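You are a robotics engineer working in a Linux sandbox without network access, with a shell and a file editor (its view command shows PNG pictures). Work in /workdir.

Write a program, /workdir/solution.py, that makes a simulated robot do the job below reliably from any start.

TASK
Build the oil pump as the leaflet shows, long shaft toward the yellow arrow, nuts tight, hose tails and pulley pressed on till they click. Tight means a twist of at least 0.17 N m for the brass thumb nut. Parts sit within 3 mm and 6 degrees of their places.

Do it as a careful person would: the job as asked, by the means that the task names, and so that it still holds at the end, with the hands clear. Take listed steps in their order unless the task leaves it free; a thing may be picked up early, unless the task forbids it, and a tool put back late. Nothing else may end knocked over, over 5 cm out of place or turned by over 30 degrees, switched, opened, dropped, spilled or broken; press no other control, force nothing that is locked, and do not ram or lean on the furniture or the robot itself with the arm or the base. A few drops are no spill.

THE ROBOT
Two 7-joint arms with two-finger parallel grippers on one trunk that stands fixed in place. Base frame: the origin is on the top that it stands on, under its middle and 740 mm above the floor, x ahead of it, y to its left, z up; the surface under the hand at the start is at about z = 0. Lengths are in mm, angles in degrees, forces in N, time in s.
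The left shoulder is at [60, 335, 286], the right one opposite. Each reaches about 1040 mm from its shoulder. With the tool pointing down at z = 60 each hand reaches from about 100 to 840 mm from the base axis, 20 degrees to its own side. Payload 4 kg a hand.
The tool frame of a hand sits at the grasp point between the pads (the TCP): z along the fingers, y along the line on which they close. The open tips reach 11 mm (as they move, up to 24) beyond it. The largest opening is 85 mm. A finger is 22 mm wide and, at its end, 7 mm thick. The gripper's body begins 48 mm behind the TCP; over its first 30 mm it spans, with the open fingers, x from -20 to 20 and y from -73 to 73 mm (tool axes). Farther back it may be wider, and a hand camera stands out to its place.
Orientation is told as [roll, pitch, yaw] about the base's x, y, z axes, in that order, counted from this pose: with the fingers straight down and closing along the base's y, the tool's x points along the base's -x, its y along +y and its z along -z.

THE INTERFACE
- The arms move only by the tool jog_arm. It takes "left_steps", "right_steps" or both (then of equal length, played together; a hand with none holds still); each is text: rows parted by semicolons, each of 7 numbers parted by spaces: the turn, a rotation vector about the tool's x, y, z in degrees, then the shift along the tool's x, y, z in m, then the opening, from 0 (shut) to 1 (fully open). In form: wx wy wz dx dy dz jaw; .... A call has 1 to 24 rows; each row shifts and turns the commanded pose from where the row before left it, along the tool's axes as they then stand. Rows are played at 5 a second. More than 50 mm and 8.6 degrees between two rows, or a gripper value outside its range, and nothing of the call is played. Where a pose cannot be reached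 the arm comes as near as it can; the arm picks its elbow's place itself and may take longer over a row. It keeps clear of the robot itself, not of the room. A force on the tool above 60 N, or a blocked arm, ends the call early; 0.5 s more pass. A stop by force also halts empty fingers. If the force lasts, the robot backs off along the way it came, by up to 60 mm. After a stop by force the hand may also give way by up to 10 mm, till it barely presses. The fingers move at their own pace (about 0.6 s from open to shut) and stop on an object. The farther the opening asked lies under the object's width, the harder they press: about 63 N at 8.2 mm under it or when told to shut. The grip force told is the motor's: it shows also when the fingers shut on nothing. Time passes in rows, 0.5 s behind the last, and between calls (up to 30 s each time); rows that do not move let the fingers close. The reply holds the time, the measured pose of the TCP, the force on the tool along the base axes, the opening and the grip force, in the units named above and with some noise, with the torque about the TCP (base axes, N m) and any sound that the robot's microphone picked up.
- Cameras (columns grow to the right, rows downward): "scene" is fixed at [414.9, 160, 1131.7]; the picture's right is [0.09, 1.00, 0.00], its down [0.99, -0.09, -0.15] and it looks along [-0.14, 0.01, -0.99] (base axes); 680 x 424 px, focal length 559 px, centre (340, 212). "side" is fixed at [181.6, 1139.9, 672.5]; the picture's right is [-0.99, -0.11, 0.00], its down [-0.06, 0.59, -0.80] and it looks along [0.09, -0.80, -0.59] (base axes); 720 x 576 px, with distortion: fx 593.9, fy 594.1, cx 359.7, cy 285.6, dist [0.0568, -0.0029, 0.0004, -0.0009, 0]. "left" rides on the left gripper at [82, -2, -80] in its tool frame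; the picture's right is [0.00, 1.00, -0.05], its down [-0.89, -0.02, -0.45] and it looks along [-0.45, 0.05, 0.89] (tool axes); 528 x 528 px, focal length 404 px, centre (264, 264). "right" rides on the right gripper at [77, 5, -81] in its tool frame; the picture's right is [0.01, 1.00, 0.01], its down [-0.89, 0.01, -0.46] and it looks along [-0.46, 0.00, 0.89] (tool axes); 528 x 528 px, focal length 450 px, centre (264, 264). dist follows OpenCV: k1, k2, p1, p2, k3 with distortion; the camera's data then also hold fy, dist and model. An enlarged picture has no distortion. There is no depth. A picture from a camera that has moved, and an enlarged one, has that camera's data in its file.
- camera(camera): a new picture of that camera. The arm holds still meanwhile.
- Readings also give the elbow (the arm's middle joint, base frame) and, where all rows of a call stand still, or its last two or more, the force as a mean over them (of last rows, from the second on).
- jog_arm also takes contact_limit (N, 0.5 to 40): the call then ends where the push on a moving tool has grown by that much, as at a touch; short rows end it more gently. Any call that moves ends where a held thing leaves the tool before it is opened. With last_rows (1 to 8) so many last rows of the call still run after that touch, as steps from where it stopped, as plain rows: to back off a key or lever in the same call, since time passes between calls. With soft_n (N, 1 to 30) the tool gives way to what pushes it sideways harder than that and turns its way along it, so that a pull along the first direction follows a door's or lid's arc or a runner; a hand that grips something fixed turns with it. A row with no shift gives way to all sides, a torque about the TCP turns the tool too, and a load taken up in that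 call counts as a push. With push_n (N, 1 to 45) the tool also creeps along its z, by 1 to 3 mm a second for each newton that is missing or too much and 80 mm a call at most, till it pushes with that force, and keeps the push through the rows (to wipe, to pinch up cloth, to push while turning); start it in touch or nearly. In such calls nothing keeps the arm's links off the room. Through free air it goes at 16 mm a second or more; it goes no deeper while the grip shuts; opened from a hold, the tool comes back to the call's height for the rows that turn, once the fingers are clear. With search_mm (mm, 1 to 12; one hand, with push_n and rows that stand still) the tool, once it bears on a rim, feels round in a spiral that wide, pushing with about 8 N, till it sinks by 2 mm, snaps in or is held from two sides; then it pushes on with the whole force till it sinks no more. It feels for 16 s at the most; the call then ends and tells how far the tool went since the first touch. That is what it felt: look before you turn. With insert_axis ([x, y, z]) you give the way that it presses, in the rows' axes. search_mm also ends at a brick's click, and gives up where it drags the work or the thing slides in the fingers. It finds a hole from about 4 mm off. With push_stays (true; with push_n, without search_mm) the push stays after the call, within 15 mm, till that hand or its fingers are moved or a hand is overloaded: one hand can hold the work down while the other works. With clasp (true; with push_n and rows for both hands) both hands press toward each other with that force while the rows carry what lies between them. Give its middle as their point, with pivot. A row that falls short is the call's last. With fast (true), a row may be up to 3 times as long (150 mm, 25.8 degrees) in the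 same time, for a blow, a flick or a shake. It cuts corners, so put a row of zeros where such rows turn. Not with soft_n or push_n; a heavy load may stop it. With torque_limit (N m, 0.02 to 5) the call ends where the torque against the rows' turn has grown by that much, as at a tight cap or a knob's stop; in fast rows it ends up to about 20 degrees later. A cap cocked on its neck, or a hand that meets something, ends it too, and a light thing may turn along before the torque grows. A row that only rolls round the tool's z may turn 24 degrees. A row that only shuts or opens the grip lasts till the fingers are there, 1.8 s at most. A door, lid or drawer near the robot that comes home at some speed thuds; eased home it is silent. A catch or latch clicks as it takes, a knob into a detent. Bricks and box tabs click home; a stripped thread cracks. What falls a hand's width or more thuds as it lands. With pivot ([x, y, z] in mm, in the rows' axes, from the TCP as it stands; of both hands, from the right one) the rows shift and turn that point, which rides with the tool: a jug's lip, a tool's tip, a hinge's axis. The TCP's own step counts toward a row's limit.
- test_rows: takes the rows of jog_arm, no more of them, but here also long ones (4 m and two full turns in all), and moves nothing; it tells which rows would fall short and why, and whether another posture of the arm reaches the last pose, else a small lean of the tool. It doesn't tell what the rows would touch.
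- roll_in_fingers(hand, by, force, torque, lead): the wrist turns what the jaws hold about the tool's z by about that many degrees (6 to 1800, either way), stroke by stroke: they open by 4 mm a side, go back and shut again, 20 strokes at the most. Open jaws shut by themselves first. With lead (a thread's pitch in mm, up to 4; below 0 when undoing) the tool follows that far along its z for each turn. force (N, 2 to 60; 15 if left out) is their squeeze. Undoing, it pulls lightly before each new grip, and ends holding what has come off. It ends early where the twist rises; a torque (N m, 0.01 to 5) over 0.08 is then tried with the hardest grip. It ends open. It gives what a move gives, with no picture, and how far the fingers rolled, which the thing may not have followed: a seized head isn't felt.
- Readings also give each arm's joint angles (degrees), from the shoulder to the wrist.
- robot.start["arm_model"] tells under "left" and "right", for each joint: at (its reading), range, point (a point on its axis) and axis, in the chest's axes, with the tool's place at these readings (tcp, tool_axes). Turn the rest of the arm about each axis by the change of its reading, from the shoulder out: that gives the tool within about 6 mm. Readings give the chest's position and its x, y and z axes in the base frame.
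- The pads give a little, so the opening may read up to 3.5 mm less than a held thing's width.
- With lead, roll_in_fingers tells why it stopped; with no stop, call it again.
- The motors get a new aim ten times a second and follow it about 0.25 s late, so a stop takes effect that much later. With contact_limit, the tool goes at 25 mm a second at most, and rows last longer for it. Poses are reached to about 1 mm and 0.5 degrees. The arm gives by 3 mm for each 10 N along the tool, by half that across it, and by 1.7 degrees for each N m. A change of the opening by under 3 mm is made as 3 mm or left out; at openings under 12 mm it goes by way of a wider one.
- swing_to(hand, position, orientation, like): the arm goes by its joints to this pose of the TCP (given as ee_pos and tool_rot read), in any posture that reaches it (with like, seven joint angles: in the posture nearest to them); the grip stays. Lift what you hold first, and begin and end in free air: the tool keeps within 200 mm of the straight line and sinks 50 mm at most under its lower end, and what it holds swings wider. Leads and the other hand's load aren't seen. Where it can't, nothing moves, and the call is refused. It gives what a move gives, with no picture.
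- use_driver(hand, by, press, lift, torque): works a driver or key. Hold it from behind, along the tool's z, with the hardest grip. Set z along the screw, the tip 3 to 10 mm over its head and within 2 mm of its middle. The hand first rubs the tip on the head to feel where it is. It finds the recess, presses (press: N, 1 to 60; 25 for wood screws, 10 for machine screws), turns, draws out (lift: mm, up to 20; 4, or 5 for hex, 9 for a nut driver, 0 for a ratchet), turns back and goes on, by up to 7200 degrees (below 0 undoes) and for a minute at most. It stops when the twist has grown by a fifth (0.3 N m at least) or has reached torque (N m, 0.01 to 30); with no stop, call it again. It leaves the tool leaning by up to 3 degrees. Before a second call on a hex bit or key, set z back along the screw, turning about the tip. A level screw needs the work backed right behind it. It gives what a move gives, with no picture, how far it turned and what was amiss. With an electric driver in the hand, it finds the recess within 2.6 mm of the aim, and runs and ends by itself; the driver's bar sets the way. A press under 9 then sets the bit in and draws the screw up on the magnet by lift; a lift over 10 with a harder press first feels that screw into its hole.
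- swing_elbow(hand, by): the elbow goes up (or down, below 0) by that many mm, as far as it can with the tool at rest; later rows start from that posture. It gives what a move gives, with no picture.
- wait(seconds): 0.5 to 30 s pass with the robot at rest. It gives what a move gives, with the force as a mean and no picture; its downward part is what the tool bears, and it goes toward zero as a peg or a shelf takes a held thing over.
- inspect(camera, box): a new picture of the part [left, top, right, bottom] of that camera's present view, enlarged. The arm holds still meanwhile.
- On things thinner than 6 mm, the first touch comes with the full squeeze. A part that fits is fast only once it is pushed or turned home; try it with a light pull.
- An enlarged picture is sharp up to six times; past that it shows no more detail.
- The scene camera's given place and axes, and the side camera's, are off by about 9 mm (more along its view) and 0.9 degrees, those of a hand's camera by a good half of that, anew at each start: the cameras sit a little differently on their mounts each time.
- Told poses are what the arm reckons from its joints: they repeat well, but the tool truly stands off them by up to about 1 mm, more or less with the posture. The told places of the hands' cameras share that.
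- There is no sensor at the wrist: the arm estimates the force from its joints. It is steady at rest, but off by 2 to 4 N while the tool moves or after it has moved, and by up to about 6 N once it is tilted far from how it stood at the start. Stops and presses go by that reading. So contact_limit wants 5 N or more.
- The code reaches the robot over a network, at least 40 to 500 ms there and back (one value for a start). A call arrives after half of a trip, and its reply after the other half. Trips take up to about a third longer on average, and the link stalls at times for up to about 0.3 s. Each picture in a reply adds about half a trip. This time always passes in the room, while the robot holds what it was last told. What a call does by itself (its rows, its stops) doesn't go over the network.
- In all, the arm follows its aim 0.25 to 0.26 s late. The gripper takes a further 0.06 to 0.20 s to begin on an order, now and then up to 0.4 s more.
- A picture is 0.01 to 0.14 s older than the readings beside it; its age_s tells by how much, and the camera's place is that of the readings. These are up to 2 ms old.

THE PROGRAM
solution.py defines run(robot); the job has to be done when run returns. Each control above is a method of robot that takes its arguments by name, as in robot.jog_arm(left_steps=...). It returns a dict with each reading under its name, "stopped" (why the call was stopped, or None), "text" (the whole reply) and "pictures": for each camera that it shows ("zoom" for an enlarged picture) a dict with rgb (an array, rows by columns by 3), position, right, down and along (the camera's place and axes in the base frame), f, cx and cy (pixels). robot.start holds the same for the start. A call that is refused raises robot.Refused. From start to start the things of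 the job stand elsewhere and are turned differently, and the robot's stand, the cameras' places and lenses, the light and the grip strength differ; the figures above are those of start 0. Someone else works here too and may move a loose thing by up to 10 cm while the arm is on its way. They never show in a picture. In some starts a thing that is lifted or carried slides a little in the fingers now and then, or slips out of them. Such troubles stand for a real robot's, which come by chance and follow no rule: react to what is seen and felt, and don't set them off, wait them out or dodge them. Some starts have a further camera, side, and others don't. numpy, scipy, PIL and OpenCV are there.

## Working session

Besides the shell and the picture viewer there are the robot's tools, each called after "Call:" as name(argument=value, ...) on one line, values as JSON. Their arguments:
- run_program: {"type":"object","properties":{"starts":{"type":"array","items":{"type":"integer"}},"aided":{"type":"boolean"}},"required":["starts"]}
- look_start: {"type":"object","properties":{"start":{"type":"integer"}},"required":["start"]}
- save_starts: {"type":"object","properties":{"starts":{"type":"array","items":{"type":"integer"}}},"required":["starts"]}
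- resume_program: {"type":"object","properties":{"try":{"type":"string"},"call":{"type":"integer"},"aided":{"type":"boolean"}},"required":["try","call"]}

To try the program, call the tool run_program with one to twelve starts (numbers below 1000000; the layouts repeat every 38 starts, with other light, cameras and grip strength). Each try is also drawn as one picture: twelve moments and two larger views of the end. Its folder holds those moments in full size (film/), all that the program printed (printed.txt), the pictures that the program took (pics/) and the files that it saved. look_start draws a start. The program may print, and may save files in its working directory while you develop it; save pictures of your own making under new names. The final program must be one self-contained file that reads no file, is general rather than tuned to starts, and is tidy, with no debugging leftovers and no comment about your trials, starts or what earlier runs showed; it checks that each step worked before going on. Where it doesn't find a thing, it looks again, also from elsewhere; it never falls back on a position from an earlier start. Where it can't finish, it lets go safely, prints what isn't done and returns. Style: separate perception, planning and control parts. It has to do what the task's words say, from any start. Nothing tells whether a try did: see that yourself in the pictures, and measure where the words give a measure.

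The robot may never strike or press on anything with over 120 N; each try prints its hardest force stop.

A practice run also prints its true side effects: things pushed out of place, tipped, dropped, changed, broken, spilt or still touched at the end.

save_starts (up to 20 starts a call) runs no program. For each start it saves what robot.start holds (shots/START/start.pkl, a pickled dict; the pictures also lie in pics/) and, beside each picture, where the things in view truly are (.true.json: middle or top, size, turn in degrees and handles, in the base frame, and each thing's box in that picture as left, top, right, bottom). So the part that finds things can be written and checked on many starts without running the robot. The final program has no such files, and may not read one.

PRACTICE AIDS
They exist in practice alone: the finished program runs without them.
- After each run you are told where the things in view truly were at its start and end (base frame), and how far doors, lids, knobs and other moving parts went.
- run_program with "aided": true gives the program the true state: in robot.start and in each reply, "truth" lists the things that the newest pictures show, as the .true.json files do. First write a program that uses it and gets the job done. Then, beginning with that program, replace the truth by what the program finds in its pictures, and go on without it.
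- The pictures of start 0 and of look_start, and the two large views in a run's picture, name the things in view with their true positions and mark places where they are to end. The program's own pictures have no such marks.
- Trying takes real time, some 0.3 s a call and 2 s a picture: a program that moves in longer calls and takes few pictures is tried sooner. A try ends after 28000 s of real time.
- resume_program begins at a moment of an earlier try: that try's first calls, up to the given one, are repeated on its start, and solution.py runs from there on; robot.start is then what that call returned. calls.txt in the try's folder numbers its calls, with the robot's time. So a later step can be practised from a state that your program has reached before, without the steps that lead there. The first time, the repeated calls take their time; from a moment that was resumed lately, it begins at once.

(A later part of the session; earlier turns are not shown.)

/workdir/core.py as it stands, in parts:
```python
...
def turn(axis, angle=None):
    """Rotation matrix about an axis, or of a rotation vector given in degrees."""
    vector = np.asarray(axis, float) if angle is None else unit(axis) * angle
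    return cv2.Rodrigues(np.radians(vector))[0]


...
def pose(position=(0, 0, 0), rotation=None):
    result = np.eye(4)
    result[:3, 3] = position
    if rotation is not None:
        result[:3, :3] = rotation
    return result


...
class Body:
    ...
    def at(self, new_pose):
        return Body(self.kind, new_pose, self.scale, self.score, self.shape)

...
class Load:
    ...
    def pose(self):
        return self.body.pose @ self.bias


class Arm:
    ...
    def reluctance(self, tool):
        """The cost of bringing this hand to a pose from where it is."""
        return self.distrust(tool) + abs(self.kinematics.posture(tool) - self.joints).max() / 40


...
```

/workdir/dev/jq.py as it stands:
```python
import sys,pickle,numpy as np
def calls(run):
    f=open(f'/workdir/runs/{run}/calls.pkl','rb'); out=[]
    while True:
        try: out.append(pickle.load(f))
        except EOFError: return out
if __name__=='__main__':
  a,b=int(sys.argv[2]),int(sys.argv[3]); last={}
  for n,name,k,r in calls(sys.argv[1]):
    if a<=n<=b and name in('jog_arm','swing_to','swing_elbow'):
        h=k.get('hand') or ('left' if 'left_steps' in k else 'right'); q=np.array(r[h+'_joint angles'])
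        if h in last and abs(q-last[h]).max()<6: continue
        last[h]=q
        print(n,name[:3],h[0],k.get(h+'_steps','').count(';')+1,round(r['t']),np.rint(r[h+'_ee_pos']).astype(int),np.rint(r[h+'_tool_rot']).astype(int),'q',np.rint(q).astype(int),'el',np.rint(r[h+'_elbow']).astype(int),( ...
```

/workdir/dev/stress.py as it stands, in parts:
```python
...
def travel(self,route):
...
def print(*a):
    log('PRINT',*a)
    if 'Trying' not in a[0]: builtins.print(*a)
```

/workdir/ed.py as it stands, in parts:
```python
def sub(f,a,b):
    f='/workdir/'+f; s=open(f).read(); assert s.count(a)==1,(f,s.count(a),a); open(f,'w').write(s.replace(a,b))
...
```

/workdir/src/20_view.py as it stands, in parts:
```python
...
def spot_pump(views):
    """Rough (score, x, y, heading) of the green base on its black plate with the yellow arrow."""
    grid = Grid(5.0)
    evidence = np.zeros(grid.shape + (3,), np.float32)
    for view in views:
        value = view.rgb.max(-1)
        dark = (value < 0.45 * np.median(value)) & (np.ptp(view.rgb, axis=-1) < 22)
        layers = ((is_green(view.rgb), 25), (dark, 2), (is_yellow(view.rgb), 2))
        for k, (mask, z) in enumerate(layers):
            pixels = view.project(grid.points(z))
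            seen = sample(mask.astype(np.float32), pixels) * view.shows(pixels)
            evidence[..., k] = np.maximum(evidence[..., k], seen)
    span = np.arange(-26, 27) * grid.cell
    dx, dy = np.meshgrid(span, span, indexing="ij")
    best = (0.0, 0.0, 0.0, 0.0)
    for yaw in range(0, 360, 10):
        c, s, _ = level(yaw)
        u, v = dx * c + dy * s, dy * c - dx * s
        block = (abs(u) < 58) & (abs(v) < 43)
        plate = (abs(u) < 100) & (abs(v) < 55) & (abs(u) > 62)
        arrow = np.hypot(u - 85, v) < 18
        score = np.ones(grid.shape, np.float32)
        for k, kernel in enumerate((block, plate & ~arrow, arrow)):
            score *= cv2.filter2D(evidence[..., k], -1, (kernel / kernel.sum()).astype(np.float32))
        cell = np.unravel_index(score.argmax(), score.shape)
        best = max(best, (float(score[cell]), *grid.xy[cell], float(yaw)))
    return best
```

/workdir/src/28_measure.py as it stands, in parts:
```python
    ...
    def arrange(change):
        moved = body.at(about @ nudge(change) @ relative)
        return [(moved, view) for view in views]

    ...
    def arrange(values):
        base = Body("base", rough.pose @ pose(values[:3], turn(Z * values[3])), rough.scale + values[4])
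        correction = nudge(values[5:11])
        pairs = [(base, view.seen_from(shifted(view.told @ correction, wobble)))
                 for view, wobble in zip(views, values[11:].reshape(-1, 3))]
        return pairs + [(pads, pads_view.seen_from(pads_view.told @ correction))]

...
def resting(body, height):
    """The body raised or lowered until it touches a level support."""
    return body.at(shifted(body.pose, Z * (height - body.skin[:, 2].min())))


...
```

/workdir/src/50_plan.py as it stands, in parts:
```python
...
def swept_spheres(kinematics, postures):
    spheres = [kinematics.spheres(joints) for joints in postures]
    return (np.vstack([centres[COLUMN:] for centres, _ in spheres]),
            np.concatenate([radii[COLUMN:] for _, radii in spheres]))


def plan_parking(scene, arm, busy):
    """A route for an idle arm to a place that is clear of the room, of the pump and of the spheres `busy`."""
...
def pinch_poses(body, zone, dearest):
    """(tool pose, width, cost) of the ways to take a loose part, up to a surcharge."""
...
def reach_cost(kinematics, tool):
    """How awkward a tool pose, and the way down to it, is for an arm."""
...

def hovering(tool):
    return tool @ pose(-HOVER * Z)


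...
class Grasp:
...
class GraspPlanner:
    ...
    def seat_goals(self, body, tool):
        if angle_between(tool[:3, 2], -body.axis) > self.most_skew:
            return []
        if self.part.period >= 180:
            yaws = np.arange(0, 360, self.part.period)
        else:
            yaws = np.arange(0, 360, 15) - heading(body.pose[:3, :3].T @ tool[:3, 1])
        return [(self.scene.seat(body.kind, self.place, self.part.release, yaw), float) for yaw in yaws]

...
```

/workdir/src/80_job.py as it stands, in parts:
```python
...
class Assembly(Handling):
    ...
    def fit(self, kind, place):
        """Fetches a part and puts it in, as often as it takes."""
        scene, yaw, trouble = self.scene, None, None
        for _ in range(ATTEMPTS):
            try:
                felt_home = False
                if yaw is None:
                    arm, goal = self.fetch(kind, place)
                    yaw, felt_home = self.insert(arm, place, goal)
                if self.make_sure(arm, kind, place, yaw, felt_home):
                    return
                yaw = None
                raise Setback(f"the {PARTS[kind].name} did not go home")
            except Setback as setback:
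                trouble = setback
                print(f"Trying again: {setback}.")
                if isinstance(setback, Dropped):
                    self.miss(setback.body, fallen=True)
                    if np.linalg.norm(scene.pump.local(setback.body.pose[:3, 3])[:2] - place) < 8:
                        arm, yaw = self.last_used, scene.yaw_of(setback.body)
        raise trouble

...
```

```bash
cd /workdir && cat src/28_measure.py src/45_path.py build.py; cat dev/log.py dev/trace.py | head -120
```

```text
PADS = pose(17 * Z)           # their middle, in the tool's frame
HELD_REACHES = (2.5, 1.5, 0.8, 0.4, 0.25)


def refit(body, views, spread, reaches, others=(), about=None):
    """The body at the pose that suits the views; `spread` is its freedom in the frame `about`."""
    about = pose(body.middle) if about is None else about
    relative = inverse(about) @ body.pose

    def arrange(change):
        moved = body.at(about @ nudge(change) @ relative)
        return [(moved, view) for view in views]

    found = arrange(fit_edges(arrange, spread, reaches, others))[0][0]
    shares, counts = np.array([edge_support(found, view, others) for view in views]).T
    found.score = float(shares @ counts / max(counts.sum(), 12))
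    return found


def best(bodies):
    return max(bodies, key=lambda body: body.score)


def locate_base(view, rough, scales):
    """The pump's base in one view, from a pose that may be off by 30 mm and 12 degrees."""
    edges = EdgeField(view, rough.middle, 170, 0.6)
    guess = best(edges.slide(Body("base", rough.pose @ pose(rotation=turn(Z * yaw)), scale, shape=rough.shape), 30)
                 for yaw in range(-12, 13, 2) for scale in scales)
    return refit(guess, [view], (3, 3, 10, 1, 1, 2), (3, 2, 1.2, 0.8))


def locate_pads(view, pads):
    """The pads where they seem to be if the camera sat as told."""
    edges = EdgeField(view, pads.middle, 50, 2.5)
    sight = unit(pads.middle - view.eye)
    guesses = [edges.slide(pads.at(shifted(pads.pose, sight * depth)), 14) for depth in range(-20, 21, 4)]
    return refit(best(guesses), [view], (4, 4, 4, 0.5, 0.5, 0.5), (1.5, 1, 0.6, 0.3))


def calibrate(views, rough, pads_view, pads, height_doubt):
    """The base, and how the hand's camera really sits, from views round the base and one of the pads."""
    sightings = [locate_base(view, rough, (0.9, 0.925, 0.95, 0.975, 1.0, 1.03)) for view in views]
    sightings.append(locate_pads(pads_view, pads))
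    spread = np.r_[30, 30, height_doubt, 10, 0.04, 5, 5, 5, 0.5, 0.5, 0.5, np.full(3 * len(views), 0.15)]

    def arrange(values):
        base = Body("base", rough.pose @ pose(values[:3], turn(Z * values[3])), rough.scale + values[4])
        correction = nudge(values[5:11])
        pairs = [(base, view.seen_from(shifted(view.told @ correction, wobble)))
                 for view, wobble in zip(views, values[11:].reshape(-1, 3))]
        return pairs + [(pads, pads_view.seen_from(pads_view.told @ correction))]

    def misses(values):
        pixels = [view.project(body.world(seen.shape.edges[::20, :3]))
                  - raw.project(seen.world(seen.shape.edges[::20, :3]))
                  for (body, view), raw, seen in zip(arrange(values), views + [pads_view], sightings) if seen.score > 0.4]
        return np.concatenate([miss.ravel() for miss in pixels] + [values / spread])

    begin = least_squares(misses, 0 * spread, x_scale=spread, loss="soft_l1", max_nfev=60).x
    values = fit_edges(arrange, spread, (1, 0.7, 0.4, 0.3), begin=begin)
    base = arrange(values)[0][0]
    base.score = min(edge_support(*pair)[0] for pair in arrange(values))
    return base, nudge(values[5:11])


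def resting(body, height):
    """The body raised or lowered until it touches a level support."""
    return body.at(shifted(body.pose, Z * (height - body.skin[:, 2].min())))


def overturned(body, axis):
    """The body turned by half a turn about one of its own axes, through its middle."""
    middle = pose(body.shape.middle * body.scale)
    return body.at(body.pose @ middle @ pose(rotation=turn(axis * 180)) @ inverse(middle))


def is_upright(body):
    return abs(body.axis[2]) > 0.999


def measure_loose(body, views, others, doubt=0.0):
    """A resting thing measured anew; it may be `doubt` mm from where it was thought to be."""
    if doubt:
        edges = EdgeField(views[-1], body.middle, body.reach + doubt + 4, 60 / (body.reach + 15))
        body = edges.slide(body, doubt, others)
    if body.kind == "block":
        body = refit(body, views, (6, 6, 0.1, 0.02, 0.02, 4), (12, 8, 6), others)
    reaches = (4, 2.5, 1.5, 0.8, 0.4) if body.reach > 60 else (2, 1.2, 0.7, 0.4)
    if is_upright(body):
        return refit(body, views, (2, 2, 0.1, 0.02, 0.02, 4), reaches, others)
    about = pose(body.middle, turn_onto(Z, body.axis) @ turn(Z * heading(body.axis)))
    found = refit(body, views, (0.3, 2, 2, 4, 1, 5), reaches, others, about)
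    slip = views[-1].at_height(views[-1].project(found.middle), body.middle[2]) - found.middle
    return found.at(shifted(found.pose, slip))


def measure_propped(flange, view):
    """A flange that has fallen onto something, from the place on the bench where it seems to lie."""
    edges, guesses = EdgeField(view, flange.middle, flange.reach + 55, 0.55), []
    for rise, lean, yaw in itertools.product((10, 35, 60), leans(12, 26), range(0, 180, 6)):
        middle = view.at_height(view.project(flange.middle), flange.middle[2] + rise)
        guess = flange.at(pose(middle, lean @ turn(Z * yaw)) @ shifted(flange.pose, -flange.middle))
        guesses.append(edges.slide(guess, 30))
    found = best(refit(guess, [view], (4, 4, 12, 6, 6, 4), (5, 3, 2, 1.2, 0.7))
                 for guess in sorted(guesses, key=lambda guess: -guess.score)[:20])
    return best(refit(guess, [view], (2, 2, 4, 2, 2, 2), (1.2, 0.7)) for guess in (found, overturned(found, Z)))


def recognise(body, view, others):
    """What a close view shows in the place of a body seen from afar: that, or what is easily taken for it."""
    floor = body.skin[:, 2].min()
    guesses = [body]
    if body.kind in GEARS and is_upright(body):
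        guesses = [resting(Body(kind, body.pose, body.scale), floor) for kind in GEARS]
    elif body.kind == "cover":
        guesses.append(overturned(body, Z))
    elif body.kind == "nut" and is_upright(body):
        guesses.append(overturned(body, X))
    elif body.kind == "hose tail":
        guesses.append(resting(body.at(body.pose @ pose(rotation=turn(Z * 30))), floor))
    found = max((measure_loose(guess, [view], others, doubt) for guess in guesses for doubt in (0, 9)),
                key=lambda seen: seen.score + 0.04 * (seen.kind == body.kind))
    if found.score < 0.6 and (not is_upright(body) or PARTS[body.kind].period >= 180):
        found = best([found] + [measure_loose(body.at(spun(body.pose, body.middle, angle)), [view], others, 14)
                                for angle in range(-20, 21, 4)])
    if body.kind == "dowel" and is_upright(body):
        top = found.middle + Z * (found.middle[2] - floor)
        unsunk = view.at_height(view.project(top), top[2] + BLOCK_SOCKET * body.scale) - top
        found = best([found, measure_loose(found.at(shifted(found.pose, unsunk)), [view], others)])
    propped = refit(found, [view], (3, 3, 3, 6, 6, 6), (2, 1.5, 1, 0.7, 0.4), others)
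    distance, angle = np.linalg.norm(propped.middle - found.middle), angle_between(propped.axis, found.axis)
    if propped.score > found.score + 0.08 and (distance > 3 or angle > 4):
        return propped
    found.score = max(found.score, propped.score)
    return found


def measure_held(body, view, others, tool):
    """A part that has just been gripped measured anew: it can shift and turn between the pads."""
    return refit(body, [view], (2, 1, 2, 0.5, 3, 3), HELD_REACHES, others, tool @ PADS)


def measure_carried(body, view, others, tool):
    """A part in the fingers measured anew.  A slide is believed the less, the longer it is and the less downward."""
    pads = tool @ PADS

    def merit(guess):
        shift = guess.middle - body.middle
        return (guess.score - 0.05 - 0.012 * (np.linalg.norm(shift) + np.linalg.norm(shift[:2]))
                - min(0.3, 0.012 * angle_between(guess.axis, body.axis)))

    sight = pose(body.middle, turn_onto(tool[:3, 2], body.middle - view.eye) @ tool[:3, :3])
    plumb = pose(pads[:3, 3], turn_onto(tool[:3, 2], -Z) @ tool[:3, :3])
    kept = refit(body, [view], (1, 1, 0.03, 0.5, 0.1, 0.5), (1.2, 0.7, 0.4, 0.25), others, sight)
    sunk = refit(body, [view], (0.03, 1, 2, 1, 3, 3), HELD_REACHES, others, plumb)
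    slid = max(sunk, measure_held(body, view, others, tool), key=merit)
    for enough, steps in ((0.75, 1), (0.5, 12)):
        if max(kept.score, slid.score - 0.05) < enough:
            pitches = np.arange(-steps, steps + 1) * 240 / (body.reach + 10)
            moved = [body.at(pads @ nudge((x, 0, z, 0, pitch, 0)) @ inverse(pads) @ body.pose)
                     for x, z, pitch in itertools.product(range(-9, 10, 3), range(-12, 13, 2), pitches)]
            for guess in moved:
                guess.score = 2 * edge_support(guess, view, others, 1.0)[0]
            likeliest = sorted(moved, key=merit)[-7 - steps:]
            slid = max([slid] + [measure_held(guess, view, others, tool) for guess in likeliest], key=merit)
    strayed = np.linalg.norm((kept.middle - body.middle) @ tool[:3, ::2]) > 1
    return slid if strayed or merit(slid) > kept.score else kept


def measure_askew(seat, view, others):
    """The part as it is seen if it has stuck, leaning, at the mouth of its seat."""
    part = PARTS[seat.kind]
    guesses = [seat.at(seat.pose @ pose((part.mouth - part.home - 4) * Z, lean)) for lean in leans(8, 16, 25, 35)]
    return best(refit(guess, [view], (1, 1, 2, 8, 8, 4), (5, 3, 2, 1.2, 0.7, 0.4), others, guess.pose)
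                for guess in guesses)


def measure_seated(seat, view, others):
    """The part that is seen on its seat or on its way into it."""
    part = PARTS[seat.kind]
    spins = (0, 20, 40) if seat.kind == "hose tail" else (0,)
    options = []
    for rise, spin in itertools.product(np.arange(0, min(part.mouth - part.home, 25), 3.0), spins):
        guess = seat.at(seat.pose @ pose(rise * Z, turn(Z * spin)))
        found = refit(guess, [view], (0.15, 0.15, 2, 0.5, 0.5, 4), (2, 1.2, 0.7, 0.4), others, guess.pose)
        options.append((found.score - 0.05 * (rise > 0), found))
    if max(map(rating, options)) < 0.55:
        askew = measure_askew(seat, view, others)
        options.append((askew.score - 0.15 if askew.score > 0.55 else -1.0, askew))
    return max(options, key=rating)[1]


def is_bronze(view, points):
    """Whether the view shows metal rather than green paint at most of these points."""
    red, green, _ = sample(view.rgb, view.project(points)[None])[0].astype(float).T
    return np.mean(red > green) > 0.6


def measure_pump(pump, view, others):
    """The pump measured anew: at its known height from above, at its known distance from the side."""
    sight = unit(pump.world((0, 0, COVER_TOP)) - view.eye)
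    about = pose(pump.pose[:3, 3], turn_onto(Z, Z if sight[2] < -0.6 else sight * (1, 1, 0)))
    return refit(pump, [view], (1, 1, 0.1, 0.01, 0.01, 0.03), (2, 1.5, 0.9, 0.5, 0.3), others, about)


ROW_MM, ROW_DEGREES = 46.0, 8.4
HOVER = 90.0              # how far behind a grasp the hand stops to look


def straight(a, b, step=ROW_MM):
    """Poses from a (left out) to b, one for each row."""
    distance, angle = gap(a, b)
    count = max(1, int(np.ceil(max(distance / step, angle / ROW_DEGREES))))
    return [blend(a, b, k / count) for k in range(1, count + 1)]


def paced(poses):
    """Resamples a dense path into rows, with a short last one to settle on."""
    cost = np.cumsum([0] + [max(d / ROW_MM, a / ROW_DEGREES) + 1e-6
                            for d, a in map(gap, poses, poses[1:])])
    ease = min(0.3, cost[-1] / 2)
    marks = np.r_[np.linspace(0, cost[-1] - ease, int(np.ceil(cost[-1] - ease)) + 1)[1:], cost[-1]]
    places = np.interp(marks, cost, np.arange(len(poses)))
    steps = np.minimum(places.astype(int), len(poses) - 2)
    return [blend(poses[k], poses[k + 1], place - k) for k, place in zip(steps, places)]


def raised(tool, height):
    return shifted(tool, Z * max(0.0, height - tool[2, 3]))


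def nearest_on(path, tool):
    between = [blend(a, b, share) for a, b in itertools.pairwise(path) for share in np.linspace(0, 1, 21)]
    return min(between, key=lambda other: np.hypot(*gap(other, tool)))


def bearing_down(kinematics, tool, lead):
    """The aim, so many mm lower, with which a tool presses straight down: the arm gives outward as well as up."""
    outward = (tool[:3, 3] - kinematics.shoulder) * (1, 1, 0)
    return shifted(tool, -lead * (Z + outward / max(1100.0, np.linalg.norm(outward) / 0.42)))


def transit(kinematics, joints, start, goal, height, tuck=0.0):
    """A path that rises to `height`, swings round the shoulder with the elbow up, and sinks onto the goal.

    Halfway it is drawn toward the shoulder by the share `tuck` of its reach beyond the folded arm's.
    """
    first, last = raised(start, height), raised(goal, height)
    begin, end = kinematics.posture(first), kinematics.posture(last)
    if begin[5] * joints[5] < 0:
        begin = begin * (1, 1, 1, 1, 1, -1, 1) + (0, 0, 0, 0, 180, 0, 180)
    begin = joints + wrap(begin - joints)
    offsets = [inverse(kinematics.forward(q)[0]) @ p for q, p in ((begin, first), (end, last))]
    middle = []
    for share in np.linspace(0, 1, 3 + int(np.abs(end - begin).max() / 8)):
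        tool = kinematics.forward(begin + share * (end - begin))[0] @ blend(*offsets, share)
        line = first[2, 3] + share * (last[2, 3] - first[2, 3])
        outward = (tool[:3, 3] - kinematics.shoulder) * (1, 1, 0)
        inward = tuck * np.sin(np.pi * share) * max(0.0, np.linalg.norm(outward) - 290)
        middle.append(shifted(raised(tool, line), -inward * unit(outward)))
    return paced([start] + middle + [goal])


def swing_stages(kinematics, joints, path, height):
    """Poses along a path, so close that swings from one to the next stay near it."""
    tools = [raised(tool, height) for tool in path]
    points = np.array([tool[:3, 3] for tool in tools])
    for count in range(1, 6):
        stages = [tools[max(0, len(tools) * k // count - 1)] for k in range(1, count + 1)]
        pairs = list(itertools.pairwise([joints] + [kinematics.posture(stage) for stage in stages]))
        halfway = [kinematics.forward((a + b) / 2)[0][:3, 3] for a, b in pairs]
        strays = [np.linalg.norm(points - point, axis=1).min() for point in halfway]
        if max(abs(a[0] - b[0]) for a, b in pairs) < 90 and max(strays[count > 1:]) < 40:
            break
    return stages


import glob,sys
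src=''.join(open(f).read() for f in sorted(glob.glob('/workdir/src/*.py')))
src=src.rstrip()+'\n'
open('/workdir/core.py','w').write(src)
if len(sys.argv)>1:
    extra=''.join('\n\n'+open(f).read() for f in sys.argv[1:] if f!='final')
    open('/workdir/solution.py','w').write(src+extra)
import pickle,time,builtins,os,traceback
from PIL import Image
np.set_printoptions(suppress=True,precision=2,linewidth=200)
_calls=open('calls.pkl','wb'); _log=open('log.txt','w'); _t0=time.time(); _n=[0]
def log(*a): builtins.print('%.0f #%d'%(time.time()-_t0,_n[0]),*[round(float(x),3) if isinstance(x,(float,np.floating)) else x for x in a],file=_log,flush=True)
def snap(tag,v,bodies=(),others=()):
    im=v.rgb.copy()
    for b,col in zip(bodies,itertools.cycle([(255,0,0),(0,90,255),(255,0,255),(0,255,255)])):
        rows=visible_edges(b,v,[o for o in list(others)+list(bodies) if o is not b])
        for u in v.project(b.world(rows[:,:3])): cv2.circle(im,(int(round(u[0]*16)),int(round(u[1]*16))),18,col,-1,cv2.LINE_AA,4)
    Image.fromarray(im).save('d%03d_%s.jpg'%(_n[0],tag.replace(' ','')),quality=88)
class Spy:
    def __init__(s,r): s.r=r; s.start=r.start; s.Refused=r.Refused; s.truth={}; s.last=None
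    def __getattr__(s,name):
        f=getattr(s.r,name)
        def g(**k):
            _n[0]+=1
            try: r=f(**k)
            except Exception as e: log('REFUSED',name,str(e)[:300]); raise
            s.last=r; pickle.dump((_n[0],name,k,{a:b for a,b in r.items() if a not in('pictures','truth')}),_calls); _calls.flush()
            if name not in('camera','inspect','wait'):
                h=k.get('hand') or ('left' if 'left_steps' in k else 'right')
                rest=[l for l in r['text'].split('\n') if l and 'joints allow' not in l and not l.startswith(('left_','right_','t:','chest')) and l not in (r['stopped'] or '')]
                if h+'_ee_pos' in r: log('  ',name[:4],h[0],k.get(h+'_steps','').count(';')+1,{a:b for a,b in k.items() if 'steps' not in a and a not in('hand','insert_axis')} or '','t',r['t'],r[h+'_ee_pos'],r[h+'_tool_rot'],'F',r[h+'_force'],'M',r[h+'_moment'],'o',r[h+'_opening'],r[h+'_finger_force'],'q3',r[h+'_joint angles'][2],(r['stopped'] or '').replace('the force on the tool changed by as much as was asked; the commanded pose now lies on the rows\' line, as far along as the tool got','TOUCH').replace('; the commanded pose is now the measured one',' =M'),' | '.join(rest)[:400])
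                else: log(name,r['text'][:300])
            return r
        return g
def pack(v): return dict(rgb=cv2.imencode('.png',v.rgb)[1],f=v.f,centre=v.centre,told=v.told,pose=v.pose,usable=np.packbits(v.usable))
def pb(b): return (b.kind,b.pose,b.scale,b.score)
def keep(tag,v,**k): pickle.dump(dict(view=pack(v),**k),open('k%03d_%s.pkl'%(_n[0],tag.replace(' ','')),'wb'))
JOB=[None]
def hook(owner,name,before=None,after=None):
    g=owner if isinstance(owner,dict) else None; f=g[name] if g else getattr(owner,name)
    def w(*a,**k):
        t=time.time()
        try: before and before(*a,**k)
        except Exception: log('HOOK',traceback.format_exc())
        r=f(*a,**k)
        try: after and after(r,*a,**k)
        except Exception: log('HOOK',traceback.format_exc())
        return r
    if g: g[name]=w
    else: setattr(owner,name,w)
G=globals()
def rel(a,b): d=inverse(a)@b; return d[:3,3],turn_vector(d[:3,:3])
def st(): s=JOB[0].scene; return dict(pump=pb(s.pump),loose=[pb(b) for b in s.loose],fitted=dict(s.fitted),upset=set(s.upset))
def _rec(r,b,v,o): log('recognise',b.kind,'->',r.kind,r.middle-b.middle,'ang',gap(r.pose,b.pose)[1],'tilt',angle_between(r.axis,Z),'score',r.score); snap(b.kind+'_loose',v,[r],o); keep('loose',v,b=pb(b),r=pb(r),**st())
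hook(G,'recognise',after=_rec)
_deep=[0]
def _held(r,b,v,o,tool,slid=False):
    if slid: _deep[0]=0
    if _deep[0]: return
    log('held',slid,(r.middle-b.middle)@tool[:3,:3],turn_vector(r.pose[:3,:3]@b.pose[:3,:3].T)@tool[:3,:3],'score',r.score); snap(b.kind+'_held',v,[r],o); keep('held',v,b=pb(b),r=pb(r),tool=tool,**st())
hook(G,'measure_held',after=_held)
hook(G,'measure_carried',before=lambda *a:_deep.__setitem__(0,1),after=lambda *a:_held(*a,True))
hook(G,'measure_askew',after=lambda r,b,v,o:(log('askew',*rel(b.pose,r.pose),'score',r.score),snap('askew',v,[r],o)))
def _pump(r,p,v,o): log('pump',p.local(r.pose[:3,3]),'score',r.score); snap('pump',v,[r],o)
hook(G,'measure_pump',after=_pump)
def _seat(r,b,v,o): log('seated',b.kind,*rel(b.pose,r.pose),'score',r.score); snap(b.kind+'_seat',v,[r],o); keep('seat',v,b=pb(b),r=pb(r),**st())
hook(G,'measure_seated',after=_seat)
hook(Finder,'update',before=lambda f:keep('watch',f.view,height=f.scene.relief.height.astype(np.int16),**st()),after=lambda r,f:(log('found',[(b.kind[:2],*b.middle[:2].round().astype(int).tolist()) for b in f.scene.loose]),snap('watch',f.view,f.scene.loose)))
hook(Workcell,'calibrate',after=lambda r,c,a,s:log('calibrated',a.hand,c.scene.pump.pose[:3,3],heading(c.scene.pump.pose[:,0]),c.scene.pump.scale,c.scene.pump.score))
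def _fit(j,kind,place):
    log('=====',kind,place)
    arms={h:{k:v for k,v in vars(a).items() if k not in('robot','kinematics','lens','load')} for h,a in j.arms.items()}
    pickle.dump(dict(arms=arms,last=j.last_used.hand,height=j.scene.relief.height.astype(np.int16),bench=j.scene.relief.bench,n=_n[0],**st()),open('s%03d_%s.pkl'%(_n[0],kind.replace(' ','')),'wb'))
hook(Assembly,'fit',before=_fit)
hook(Handling,'choose',after=lambda r,j,k,p:log('chosen',r[1].arm.hand,'cost',r[1].cost,'direct',r[1].direct,'open',r[1].opening,'width',r[1].width,'tilt',angle_between(r[1].tool[:3,2],-Z),r[0].middle))
hook(Assembly,'lower_in',after=lambda r,j,a,*_:log('lowered',r,j.scene.pump.local(a.held().pose[:3,3])))
hook(Assembly,'press_on',after=lambda r,*_:log('felt rise',r))
hook(Handling,'drag_free',before=lambda *_:log('DRAG'))
hook(Handling,'put_down',before=lambda *_:log('put down'))
def print(*a): log('PRINT',*a); builtins.print(*a)
def run(robot):
    try:
        pickle.dump(robot.start,open('start.pkl','wb'))
        robot=Spy(robot); job=JOB[0]=Assembly(robot)
        try: job.build(); print('The oil pump is built.')
        except (Setback,robot.Refused) as e: print('Stopped:',e,len(job.unfinished()))
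        job.clear_hands()
    except Exception: log(traceback.format_exc()); builtins.print('CRASH')
```

```bash
cd /workdir && awk 'length>120{print FILENAME":"FNR": "$0}' src/*.py; cat dev/stress.py; python3 - <<'E'
import ast,re
src=open('/workdir/core.py').read(); t=ast.parse(src)
names=set()
for n in ast.walk(t):
    if isinstance(n,(ast.FunctionDef,ast.ClassDef)): names.add(n.name)
    if isinstance(n,ast.Name) and isinstance(n.ctx,ast.Store) and n.id.isupper(): names.add(n.id)
    if isinstance(n,ast.Attribute) and isinstance(n.ctx,ast.Store): names.add(n.attr)
print('unused',[n for n in names if len(re.findall(r'\b'+n+r'\b',src))<2])
for f in ast.walk(t):
    if isinstance(f,ast.FunctionDef):
        loads={n.id for n in ast.walk(f) if isinstance(n,ast.Name) and isinstance(n.ctx,ast.Load)}
        stores={n.id for n in ast.walk(f) if isinstance(n,ast.Name) and isinstance(n.ctx,ast.Store)}|{a.arg for a in f.args.args}
        u=[s for s in stores-loads if s not in('_','self')]
        if u: print(f.name,u)
E
```

```text
src/28_measure.py:56:                   for (body, view), raw, seen in zip(arrange(values), views + [pads_view], sightings) if seen.score > 0.4]
src/50_plan.py:183:     """(cost, tool pose) of the arm's best way to lay its fingertips on one of these points: the pump's or a loose part's."""
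src/50_plan.py:372:         return [(resting(body.at(pose(body.middle, turn(Z * yaw))), self.scene.bench), float) for yaw in range(0, 360, 30)]
src/50_plan.py:450:             options = [Grasp(cost + dearer + reach_cost(arm.kinematics, tool) + arm.reluctance(tool), arm, way, tool, width)
src/80_job.py:391:             self.last_used.travel(plan_parking(self.scene, self.last_used, swept_spheres(idle.kinematics, [idle.joints])))
_rng=np.random.default_rng(); _due=[False]; _travel=Arm.travel
def travel(self,route):
    if self.load and _due[0] and gap(self.pose,route.goal)[0]>80:
        _due[0]=False
        path=transit(self.kinematics,self.joints,self.aim,route.goal,route.height,route.tuck)
        k=int(np.clip(_rng.integers(2,9),1,max(1,len(path)-5))); path=[self.aim]+path[:k+2]; rows=[]
        for i,(a,b) in enumerate(itertools.pairwise(path)):
            s=inverse(a)@b; rows.append(' '.join('%.6f'%x for x in(*turn_vector(s[:3,:3]),*s[:3,3]/1000,0 if i<k else min(1,(self.load.width+22)/85))))
        log('STRESS drop',self.load.body.kind,path[k][:3,3])
        self.call('jog_arm',path,**{self.hand+'_steps':'; '.join(rows)})
        self.grip(min(85,self.load.width+22)); self.grip(0)
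    return _travel(self,route)
Arm.travel=travel
_fit0=Assembly.fit
def fit(self,kind,place):
    _due[0]=True
    try: _fit0(self,kind,place)
    except Setback as e:
        print('GAVE UP',kind,e); self.clear_hands(); self.scene.build_in(kind,place,self.scene.seat(kind,place))
Assembly.fit=fit
def print(*a):
    log('PRINT',*a)
    if 'Trying' not in a[0]: builtins.print(*a)
unused ['__post_init__', 'run']
```

```bash
cd /workdir && python3 - <<'E'
from ed import *
sub('src/28_measure.py','''                  for (body, view), raw, seen in zip(arrange(values), views + [pads_view], sightings) if seen.score > 0.4]''',
'''                  for (body, view), raw, seen in zip(arrange(values), views + [pads_view], sightings)
                  if seen.score > 0.4]''')
sub('src/50_plan.py','''"""(cost, tool pose) of the arm's best way to lay its fingertips on one of these points: the pump's or a loose part's."""''',
'''"""(cost, tool pose) of the arm's best way to lay its fingertips on one of some points of the pump or a part."""''')
sub('src/50_plan.py','''        return [(resting(body.at(pose(body.middle, turn(Z * yaw))), self.scene.bench), float) for yaw in range(0, 360, 30)]''',
'''        return [(resting(body.at(pose(body.middle, turn(Z * yaw))), self.scene.bench), nothing_more)
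                for yaw in range(0, 360, 30)]''')
sub('src/50_plan.py','''self.part.release, yaw), float) for yaw in yaws]''','''self.part.release, yaw), nothing_more) for yaw in yaws]''')
sub('src/50_plan.py','''def hovering(tool):''','''def nothing_more():
    return 0.0


def hovering(tool):''')
sub('src/50_plan.py','''            options = [Grasp(cost + dearer + reach_cost(arm.kinematics, tool) + arm.reluctance(tool), arm, way, tool, width)
                       for way in ways for tool, width, cost in pinch_poses(way, zone, 100 * at_present)
                       for arm in self.arms]''','''            options = [Grasp(cost + dearer + reach_cost(arm.kinematics, tool) + arm.reluctance(tool),
                             arm, way, tool, width)
                       for way in ways for tool, width, cost in pinch_poses(way, zone, 100 * at_present)
                       for arm in self.arms]''')
sub('src/80_job.py','''            self.last_used.travel(plan_parking(self.scene, self.last_used, swept_spheres(idle.kinematics, [idle.joints])))''',
'''            busy = swept_spheres(idle.kinematics, [idle.joints])
            self.last_used.travel(plan_parking(self.scene, self.last_used, busy))''')
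sub('src/20_view.py','''    best = (0.0, 0.0, 0.0, 0.0)''','''    found = (0.0, 0.0, 0.0, 0.0)''')
sub('src/20_view.py','''        best = max(best, (float(score[cell]), *grid.xy[cell], float(yaw)))
    return best''','''        found = max(found, (float(score[cell]), *grid.xy[cell], float(yaw)))
    return found''')
sub('src/80_job.py','''            except Setback as setback:
                trouble = setback''','''            except (Setback, self.robot.Refused) as setback:
                trouble = setback''')
E
python3 build.py dev/log.py dev/trace.py dev/stress.py && python3 -c "import solution"
```

```text
(no output)
```

Call:
run_program(starts=[82,85,88,91,96,99], aided=true)

```text
start 82: the program ran to its end; ended at 2651 s after 1184 calls; force stops 0; side effects: none; picture: runs/026_start82/film.png
truly, at the start (base frame, mm): gear case middle [334.0, 312.0, 0.0], turned -140.0 degrees; pump cover middle [426.0, 493.0, 2.0], turned 89.0 degrees; long shaft gear middle [411.0, -193.0, 30.0], turned -57.0 degrees; short shaft gear middle [180.0, -55.0, 12.0], turned 12.0 degrees; bronze bush middle [181.0, 139.0, -3.0], turned -46.0 degrees; dowel pin middle [258.0, -157.0, 15.0], turned 39.0 degrees; bronze bush middle [432.0, 106.0, -3.0], turned 153.0 degrees; dowel pin middle [257.0, -199.0, 15.0], turned 173.0 degrees; hose tail middle [452.0, -10.0, -2.0], turned -127.0 degrees; hose tail middle [49.0, -177.0, -2.0], turned 115.0 degrees; brass thumb nut middle [167.0, 399.0, 0.0], turned -48.0 degrees; brass thumb nut middle [301.0, 559.0, 0.0], turned 95.0 degrees; brass thumb nut middle [150.0, 187.0, 0.0], turned -43.0 degrees; brass thumb nut middle [412.0, -9.0, 0.0], turned 176.0 degrees; belt pulley middle [461.0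, -88.0, -2.0], turned -11.0 degrees; parts block middle [281.0, -115.0, -1.0], turned -91.0 degrees
truly, at the end (base frame, mm): gear case middle [310.0, 111.0, 31.0], turned -92.0 degrees; pump cover middle [310.0, 110.0, 53.0], turned -92.0 degrees; long shaft gear middle [311.0, 127.0, 50.0], turned -7.0 degrees; short shaft gear middle [310.0, 94.0, 31.0], turned -14.0 degrees; bronze bush middle [310.0, 127.0, 15.0], turned -17.0 degrees; dowel pin middle [308.0, 62.0, 28.0], turned 129.0 degrees; bronze bush middle [309.0, 94.0, 15.0], turned -60.0 degrees; dowel pin middle [311.0, 159.0, 28.0], turned -158.0 degrees; hose tail middle [280.0, 111.0, 63.0], turned -2.0 degrees; hose tail middle [340.0, 109.0, 63.0], turned 103.0 degrees; brass thumb nut middle [277.0, 65.0, 60.0], turned 68.0 degrees; brass thumb nut middle [280.0, 158.0, 60.0], turned -24.0 degrees; brass thumb nut middle [343.0, 156.0, 60.0], turned -48.0 degrees; brass thumb nut middle [340.0, 63.0, 60.0], turned -106.0 degrees; belt pulley middle [311.0, 127.0, 86.0], turned 37.0 degrees; jerrycan cap middle [604.0, -422.0, 180.0], turned -101.0 degrees
The oil pump is built.

start 85: the simulator could not run this start; take another

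start 88: the program ran to its end; ended at 3387 s after 1438 calls; force stops 1, the hardest at 64 N; side effects: none; picture: runs/026_start88/film.png
truly, at the start (base frame, mm): gear case middle [426.0, 96.0, 1.0], turned 82.0 degrees; pump cover middle [476.0, 411.0, 4.0], turned 71.0 degrees; long shaft gear middle [91.0, 157.0, 32.0], turned 130.0 degrees; short shaft gear middle [101.0, -160.0, 13.0], turned 118.0 degrees; bronze bush middle [286.0, 265.0, -2.0], turned 124.0 degrees; dowel pin middle [222.0, -202.0, 17.0], turned 57.0 degrees; bronze bush middle [484.0, -109.0, -2.0], turned 85.0 degrees; dowel pin middle [217.0, -244.0, 17.0], turned 0.0 degrees; hose tail middle [237.0, 125.0, -1.0], turned -56.0 degrees; hose tail middle [422.0, -126.0, -1.0], turned -102.0 degrees; brass thumb nut middle [395.0, -24.0, 1.0], turned 159.0 degrees; brass thumb nut middle [378.0, 256.0, 1.0], turned 139.0 degrees; brass thumb nut middle [525.0, 206.0, 1.0], turned -160.0 degrees; brass thumb nut middle [552.0, 281.0, 1.0], turned -47.0 degrees; belt pulley middle [129.0, 33.0, -1.0], turned 37.0 degrees; jerrycan cap middle [524.0, -514.0, 182.0], turned -92.0 degrees
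truly, at the end (base frame, mm): gear case middle [320.0, 84.0, 33.0], turned 83.0 degrees; pump cover middle [320.0, 84.0, 55.0], turned -97.0 degrees; long shaft gear middle [323.0, 101.0, 52.0], turned -121.0 degrees; short shaft gear middle [318.0, 67.0, 33.0], turned -19.0 degrees; bronze bush middle [323.0, 101.0, 17.0], turned 77.0 degrees; dowel pin middle [326.0, 132.0, 30.0], turned -8.0 degrees; bronze bush middle [318.0, 67.0, 17.0], turned -20.0 degrees; dowel pin middle [314.0, 36.0, 30.0], turned 81.0 degrees; hose tail middle [350.0, 80.0, 64.0], turned 112.0 degrees; hose tail middle [291.0, 88.0, 64.0], turned -81.0 degrees; brass thumb nut middle [357.0, 127.0, 62.0], turned -134.0 degrees; brass thumb nut middle [294.0, 134.0, 62.0], turned 100.0 degrees; brass thumb nut middle [346.0, 34.0, 62.0], turned 89.0 degrees; brass thumb nut middle [283.0, 41.0, 62.0], turned -6.0 degrees; belt pulley middle [323.0, 101.0, 88.0], turned 61.0 degrees; jerrycan cap middle [524.0, -514.0, 182.0], turned -92.0 degrees
The oil pump is built.

start 91: the program ran to its end; ended at 2478 s after 1107 calls; force stops 0; side effects: none; picture: runs/026_start91/film.png
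truly, at the start (base frame, mm): gear case middle [229.0, 211.0, 6.0], turned -79.0 degrees; pump cover middle [424.0, 288.0, 9.0], turned 170.0 degrees; long shaft gear middle [394.0, -96.0, 38.0], turned 30.0 degrees; short shaft gear middle [380.0, -200.0, 18.0], turned 169.0 degrees; bronze bush middle [428.0, 76.0, 3.0], turned 142.0 degrees; dowel pin middle [237.0, -279.0, 22.0], turned -92.0 degrees; bronze bush middle [127.0, -254.0, 3.0], turned 0.0 degrees; dowel pin middle [235.0, -322.0, 22.0], turned -92.0 degrees; hose tail middle [105.0, 6.0, 4.0], turned -65.0 degrees; hose tail middle [435.0, -242.0, 4.0], turned -79.0 degrees; brass thumb nut middle [221.0, -23.0, 6.0], turned -36.0 degrees; brass thumb nut middle [379.0, 398.0, 6.0], turned 0.0 degrees; brass thumb nut middle [193.0, 446.0, 6.0], turned -152.0 degrees; brass thumb nut middle [174.0, 368.0, 6.0], turned -111.0 degrees; belt pulley middle [392.0, -329.0, 4.0], turned 104.0 degrees; oil pump leaflet middle [579.0, -91.0, 120.0], turned -91.0 degrees
truly, at the end (base frame, mm): gear case middle [296.0, 12.0, 39.0], turned -92.0 degrees; pump cover middle [296.0, 12.0, 61.0], turned -92.0 degrees; long shaft gear middle [297.0, 30.0, 58.0], turned 155.0 degrees; short shaft gear middle [296.0, -5.0, 38.0], turned 111.0 degrees; bronze bush middle [296.0, -5.0, 22.0], turned -106.0 degrees; dowel pin middle [294.0, -38.0, 36.0], turned 32.0 degrees; bronze bush middle [297.0, 30.0, 22.0], turned -153.0 degrees; dowel pin middle [298.0, 62.0, 36.0], turned -79.0 degrees; hose tail middle [265.0, 14.0, 71.0], turned 12.0 degrees; hose tail middle [327.0, 11.0, 71.0], turned -17.0 degrees; brass thumb nut middle [266.0, 61.0, 68.0], turned 21.0 degrees; brass thumb nut middle [327.0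, -37.0, 68.0], turned 139.0 degrees; brass thumb nut middle [262.0, -34.0, 68.0], turned -10.0 degrees; brass thumb nut middle [331.0, 59.0, 68.0], turned -7.0 degrees; belt pulley middle [297.0, 30.0, 95.0], turned 145.0 degrees
The oil pump is built.

start 96: the simulator could not run this start; take another

start 99: the simulator could not run this start; take another
```

```bash
cd /workdir; ls runs | grep ^026; for s in 85 96 99; do ls runs/026_start$s 2>&1| head -3; tail -3 runs/026_start$s/log.txt 2>&1 | cut -c1-200; done; export OMP_NUM_THREADS=1; python3 dev/audit.py 026_start82 026_start88 026_start91 | cut -c1-2200; free -g | head -2; df -h /workdir /tmp | tail -2
```

```text
026_start82
026_start85
026_start88
026_start91
026_start96
026_start99
calls.pkl
d059_watch.jpg
d066_watch.jpg
4937 #1335    jog_ l 8  t 3837.4 [357.3, 296.5, 267.2] [4.3, 20.9, 116.1] F [-1.0, -3.8, -1.5] M [0.32, -0.29, -0.06] o 84.7 0.1 q3 7.6  
4943 #1341 found [('bu', 540, 430), ('bl', 299, -324), ('pu', 480, -412), ('ho', 447, -512), ('ho', 114, -206), ('nu', 373, 141), ('nu', 340, 218)]
5023 #1341 chosen right cost 97.767 direct False open 37.219 width 23.219 tilt 29.752 [339.92 217.62   5.22]
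calls.pkl
d058_watch.jpg
d065_watch.jpg
5013 #2383    jog_ r 6  t 4209.7 [42.3, -455.4, 379.7] [-4.2, 1.9, 93.5] F [0.5, -3.9, 1.8] M [0.82, -0.06, 0.1] o 85.1 0.0 q3 23.7  
5019 #2389 found [('pu', 414, 363), ('bl', 267, -250), ('ho', 263, -114)]
5034 #2389 chosen left cost 236.504 direct False open 32.124 width 18.124 tilt 13.228 [ 262.78 -114.36    6.29]
calls.pkl
d053_watch.jpg
d062_watch.jpg
5020 #1813    jog_ r 24  t 4249.0 [281.8, -43.2, 94.6] [0.0, -0.2, -6.3] F [0.0, 0.6, 1.5] M [0.11, 0.14, 0.14] o 32.0 0.0 q3 -21.8  
5021 #1814    jog_ r 4  t 4250.7 [281.9, -43.3, 95.7] [0.0, -0.3, 27.1] F [0.1, -0.7, 2.0] M [0.2, 0.09, 0.14] o 32.0 0.1 q3 -30.4  
5022 #1815    jog_ r 1  t 4252.2 [281.7, -42.9, 95.6] [0.1, -0.2, 26.9] F [-0.6, 0.7, 1.7] M [0.14, 0.14, 0.1] o 22.3 76.9 q3 -30.3  
026_start82 calls 1184 Fmax 46 q3 39 snaps 3 nuts ['........sT0.28T0.28', '........sT0.28T0.28', '........sT0.28T0.28', '........sT0.28T0.28']
   odd [(459, 'stopped in row 6 (right hand): the held thing left the tool; the comma')]
   #84 bronze bush slipped out of the fingers. | #215 bronze bush was not gripped. | #257 bronze bush slipped out of the fingers. | #271 put down | #317 dowel pin slipped out of the fingers. | #331 put down | #387 dowel pin slipped out of the fingers. | #402 put down | #452 dowel pin did not go home. | #460 dowel pin slipped out of the fingers. | #486 gear case slipped out of the fingers. | #523 long shaft gear slipped out of the fingers. | #580 short shaft gear slipped out of the fingers. | #620 pump cover slipped out of the fingers. | #655 brass thumb nut slipped out of the fingers. | #733 brass thumb nut slipped out of the fingers. | #748 put down | #827 put down | #831 brass thumb nut slipped out of the fingers. | #845 brass thumb nut had been mistaken.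 | #852 put down | #927 put down | #931 brass thumb nut slipped out of the fingers. | #948 put down | #1033 hose tail slipped out of the fingers. | #1047 put down | #1105 put down | #1109 hose tail slipped out of the fingers. | #1152 belt pulley slipped out of the fingers.
   felt ['0.0', '0.7', '-0.2', '4.8', '-0.0', '0.5'] low []
026_start88 calls 1438 Fmax 44 q3 121 snaps 3 nuts ['........sT0.28T0.28', '.........sT0.28T0.28', '........sT0.28T0.28', '........sT0.28T0.28']
   odd [(415, 'stopped (right hand): the force on the tool passed its limit at 64 N ('), (504, 'lean'), (505, 'stopped (right hand): the arm was blocked; the commanded pose is now t'), (505, 'lean'), (505, 'block'), (506, 'lean'), (524, ' row 12 (row 12: joint 6 at its end (1 is at the shoulder); short by 5.0 mm and 3.0 degrees)'), (1190, 'stopped in row 17 (right hand): the arm was blocked (upper arm on some'), (1190, 'lean'), (1190, 'block')]
   #134 bronze bush slipped out of the fingers. | #148 bronze bush was not gripped. | #191 bronze bush slipped out of the fingers. | #240 dowel pin slipped out of the fingers. | #285 dowel pin slipped out of the fingers. | #293 dowel pin was not gripped. | #344 gear case slipped out of the fingers. | #391 gear case was not where it had been. | #507 gear case was not where it had been. | #523 REFUSED swing_to it found no way there; nothing | #583 long shaft gear slipped out of the fingers. | #625 short shaft gear slipped out of the fingers. | #658 PRINT Trying again: no pump cover was within reach. | #676 pump cover slipped out of the fingers. | #717 brass thumb nut slipped out of the fingers. | #789 brass thumb nut slipped out of the fingers. | #870 brass thumb nut was not where it had been. | #905 put down | #909 brass thumb nut slipped out of the fingers. | #941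 brass thumb nut had been mistaken. | #955 put down | #973 put down | #1131 PRINT Trying again: no brass thumb nut was found. | #1154 put down | #1158 brass thumb nut slipped out of the fingers. | #1177 brass thumb nut had been mistaken. | #1187 put down | #1189 REFUSED swing_to it found no way there; nothing | #1190 right hand did not get where it was sent. | #1190 put down | #1191 REFUSED swing_to it found no way there; nothing | #1208 put down | #1293 hose tail slipped out of the fingers. | #1344 put down | #1348 hose tail slipped out of the fingers. | #1363 put down | #1409 belt pulley slipped out of the fingers.
   felt ['-0.5', '-0.2', '-0.1', '-0.1'] low [(288, 'recognise', 0.381), (391, 'recognise', 0.088), (507, 'recognise', 0.148), (870, 'recognise', 0.257)]
026_start91 calls 1107 Fmax 47 q3 40 snaps 2 nuts ['.........sT0.28T0.28', '.........sT0.28T0.28', '.........sT0.28T0.28', '........sx.sT0.28T0.28']
   odd [(155, 'stopped in row 6 (right hand): the held thing left the tool; the comma'), (174, 'stopped (right hand): the held thing left the tool; the commanded pose'), (816, ' row 1 (row 1: joint 4 at its end (1 is at the shoulder); short by 30.0 mm and 1.0 degrees)'), (1059, 'stopped in row 4 (right hand): the held thing left the tool; the comma')]
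   #84 bronze bush slipped out of the fingers. | #120 put down | #124 bronze bush slipped out of the fingers. | #138 put down | #156 bronze bush slipped out of the fingers. | #175 bronze bush slipped out of the fingers. | #224 dowel pin slipped out of the fingers. | #266 put down | #270 dowel pin slipped out of the fingers. | #283 dowel pin was not gripped. | #296 PRINT Trying again: no dowel pin was within reach. | #317 put down | #362 gear case slipped out of the fingers. | #397 long shaft gear slipped out of the fingers. | #417 put down | #462 short shaft gear slipped out of the fingers. | #499 pump cover slipped out of the fingers. | #536 brass thumb nut slipped out of the fingers. | #616 brass thumb nut slipped out of the fingers. | #692 put down | #696 brass thumb nut slipped out of the fingers. | #710 put down | #783 brass thumb nut had been mistaken. | #790 put down | #794 brass thumb nut slipped out of the fingers. | #809 put down | #815 REFUSED swing_to it found no way there; nothing | #816 left hand did not get where it was sent. | #816 put down | #916 put down | #920 hose tail slipped out of the fingers. | #934 put down | #979 put down | #983 hose tail slipped out of the fingers. | #1044 belt pulley slipped out of the fingers. | #1060 belt pulley slipped out of the fingers.
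   felt ['-0.2', '-0.3', '-0.0', '-0.3', '1.1'] low []
               total        used        free      shared  buff/cache   available
Mem:               3           0           2           0           1           3
/dev/vda        252G   12G   70G  15% /
/dev/vda        252G   12G   70G  15% /
```

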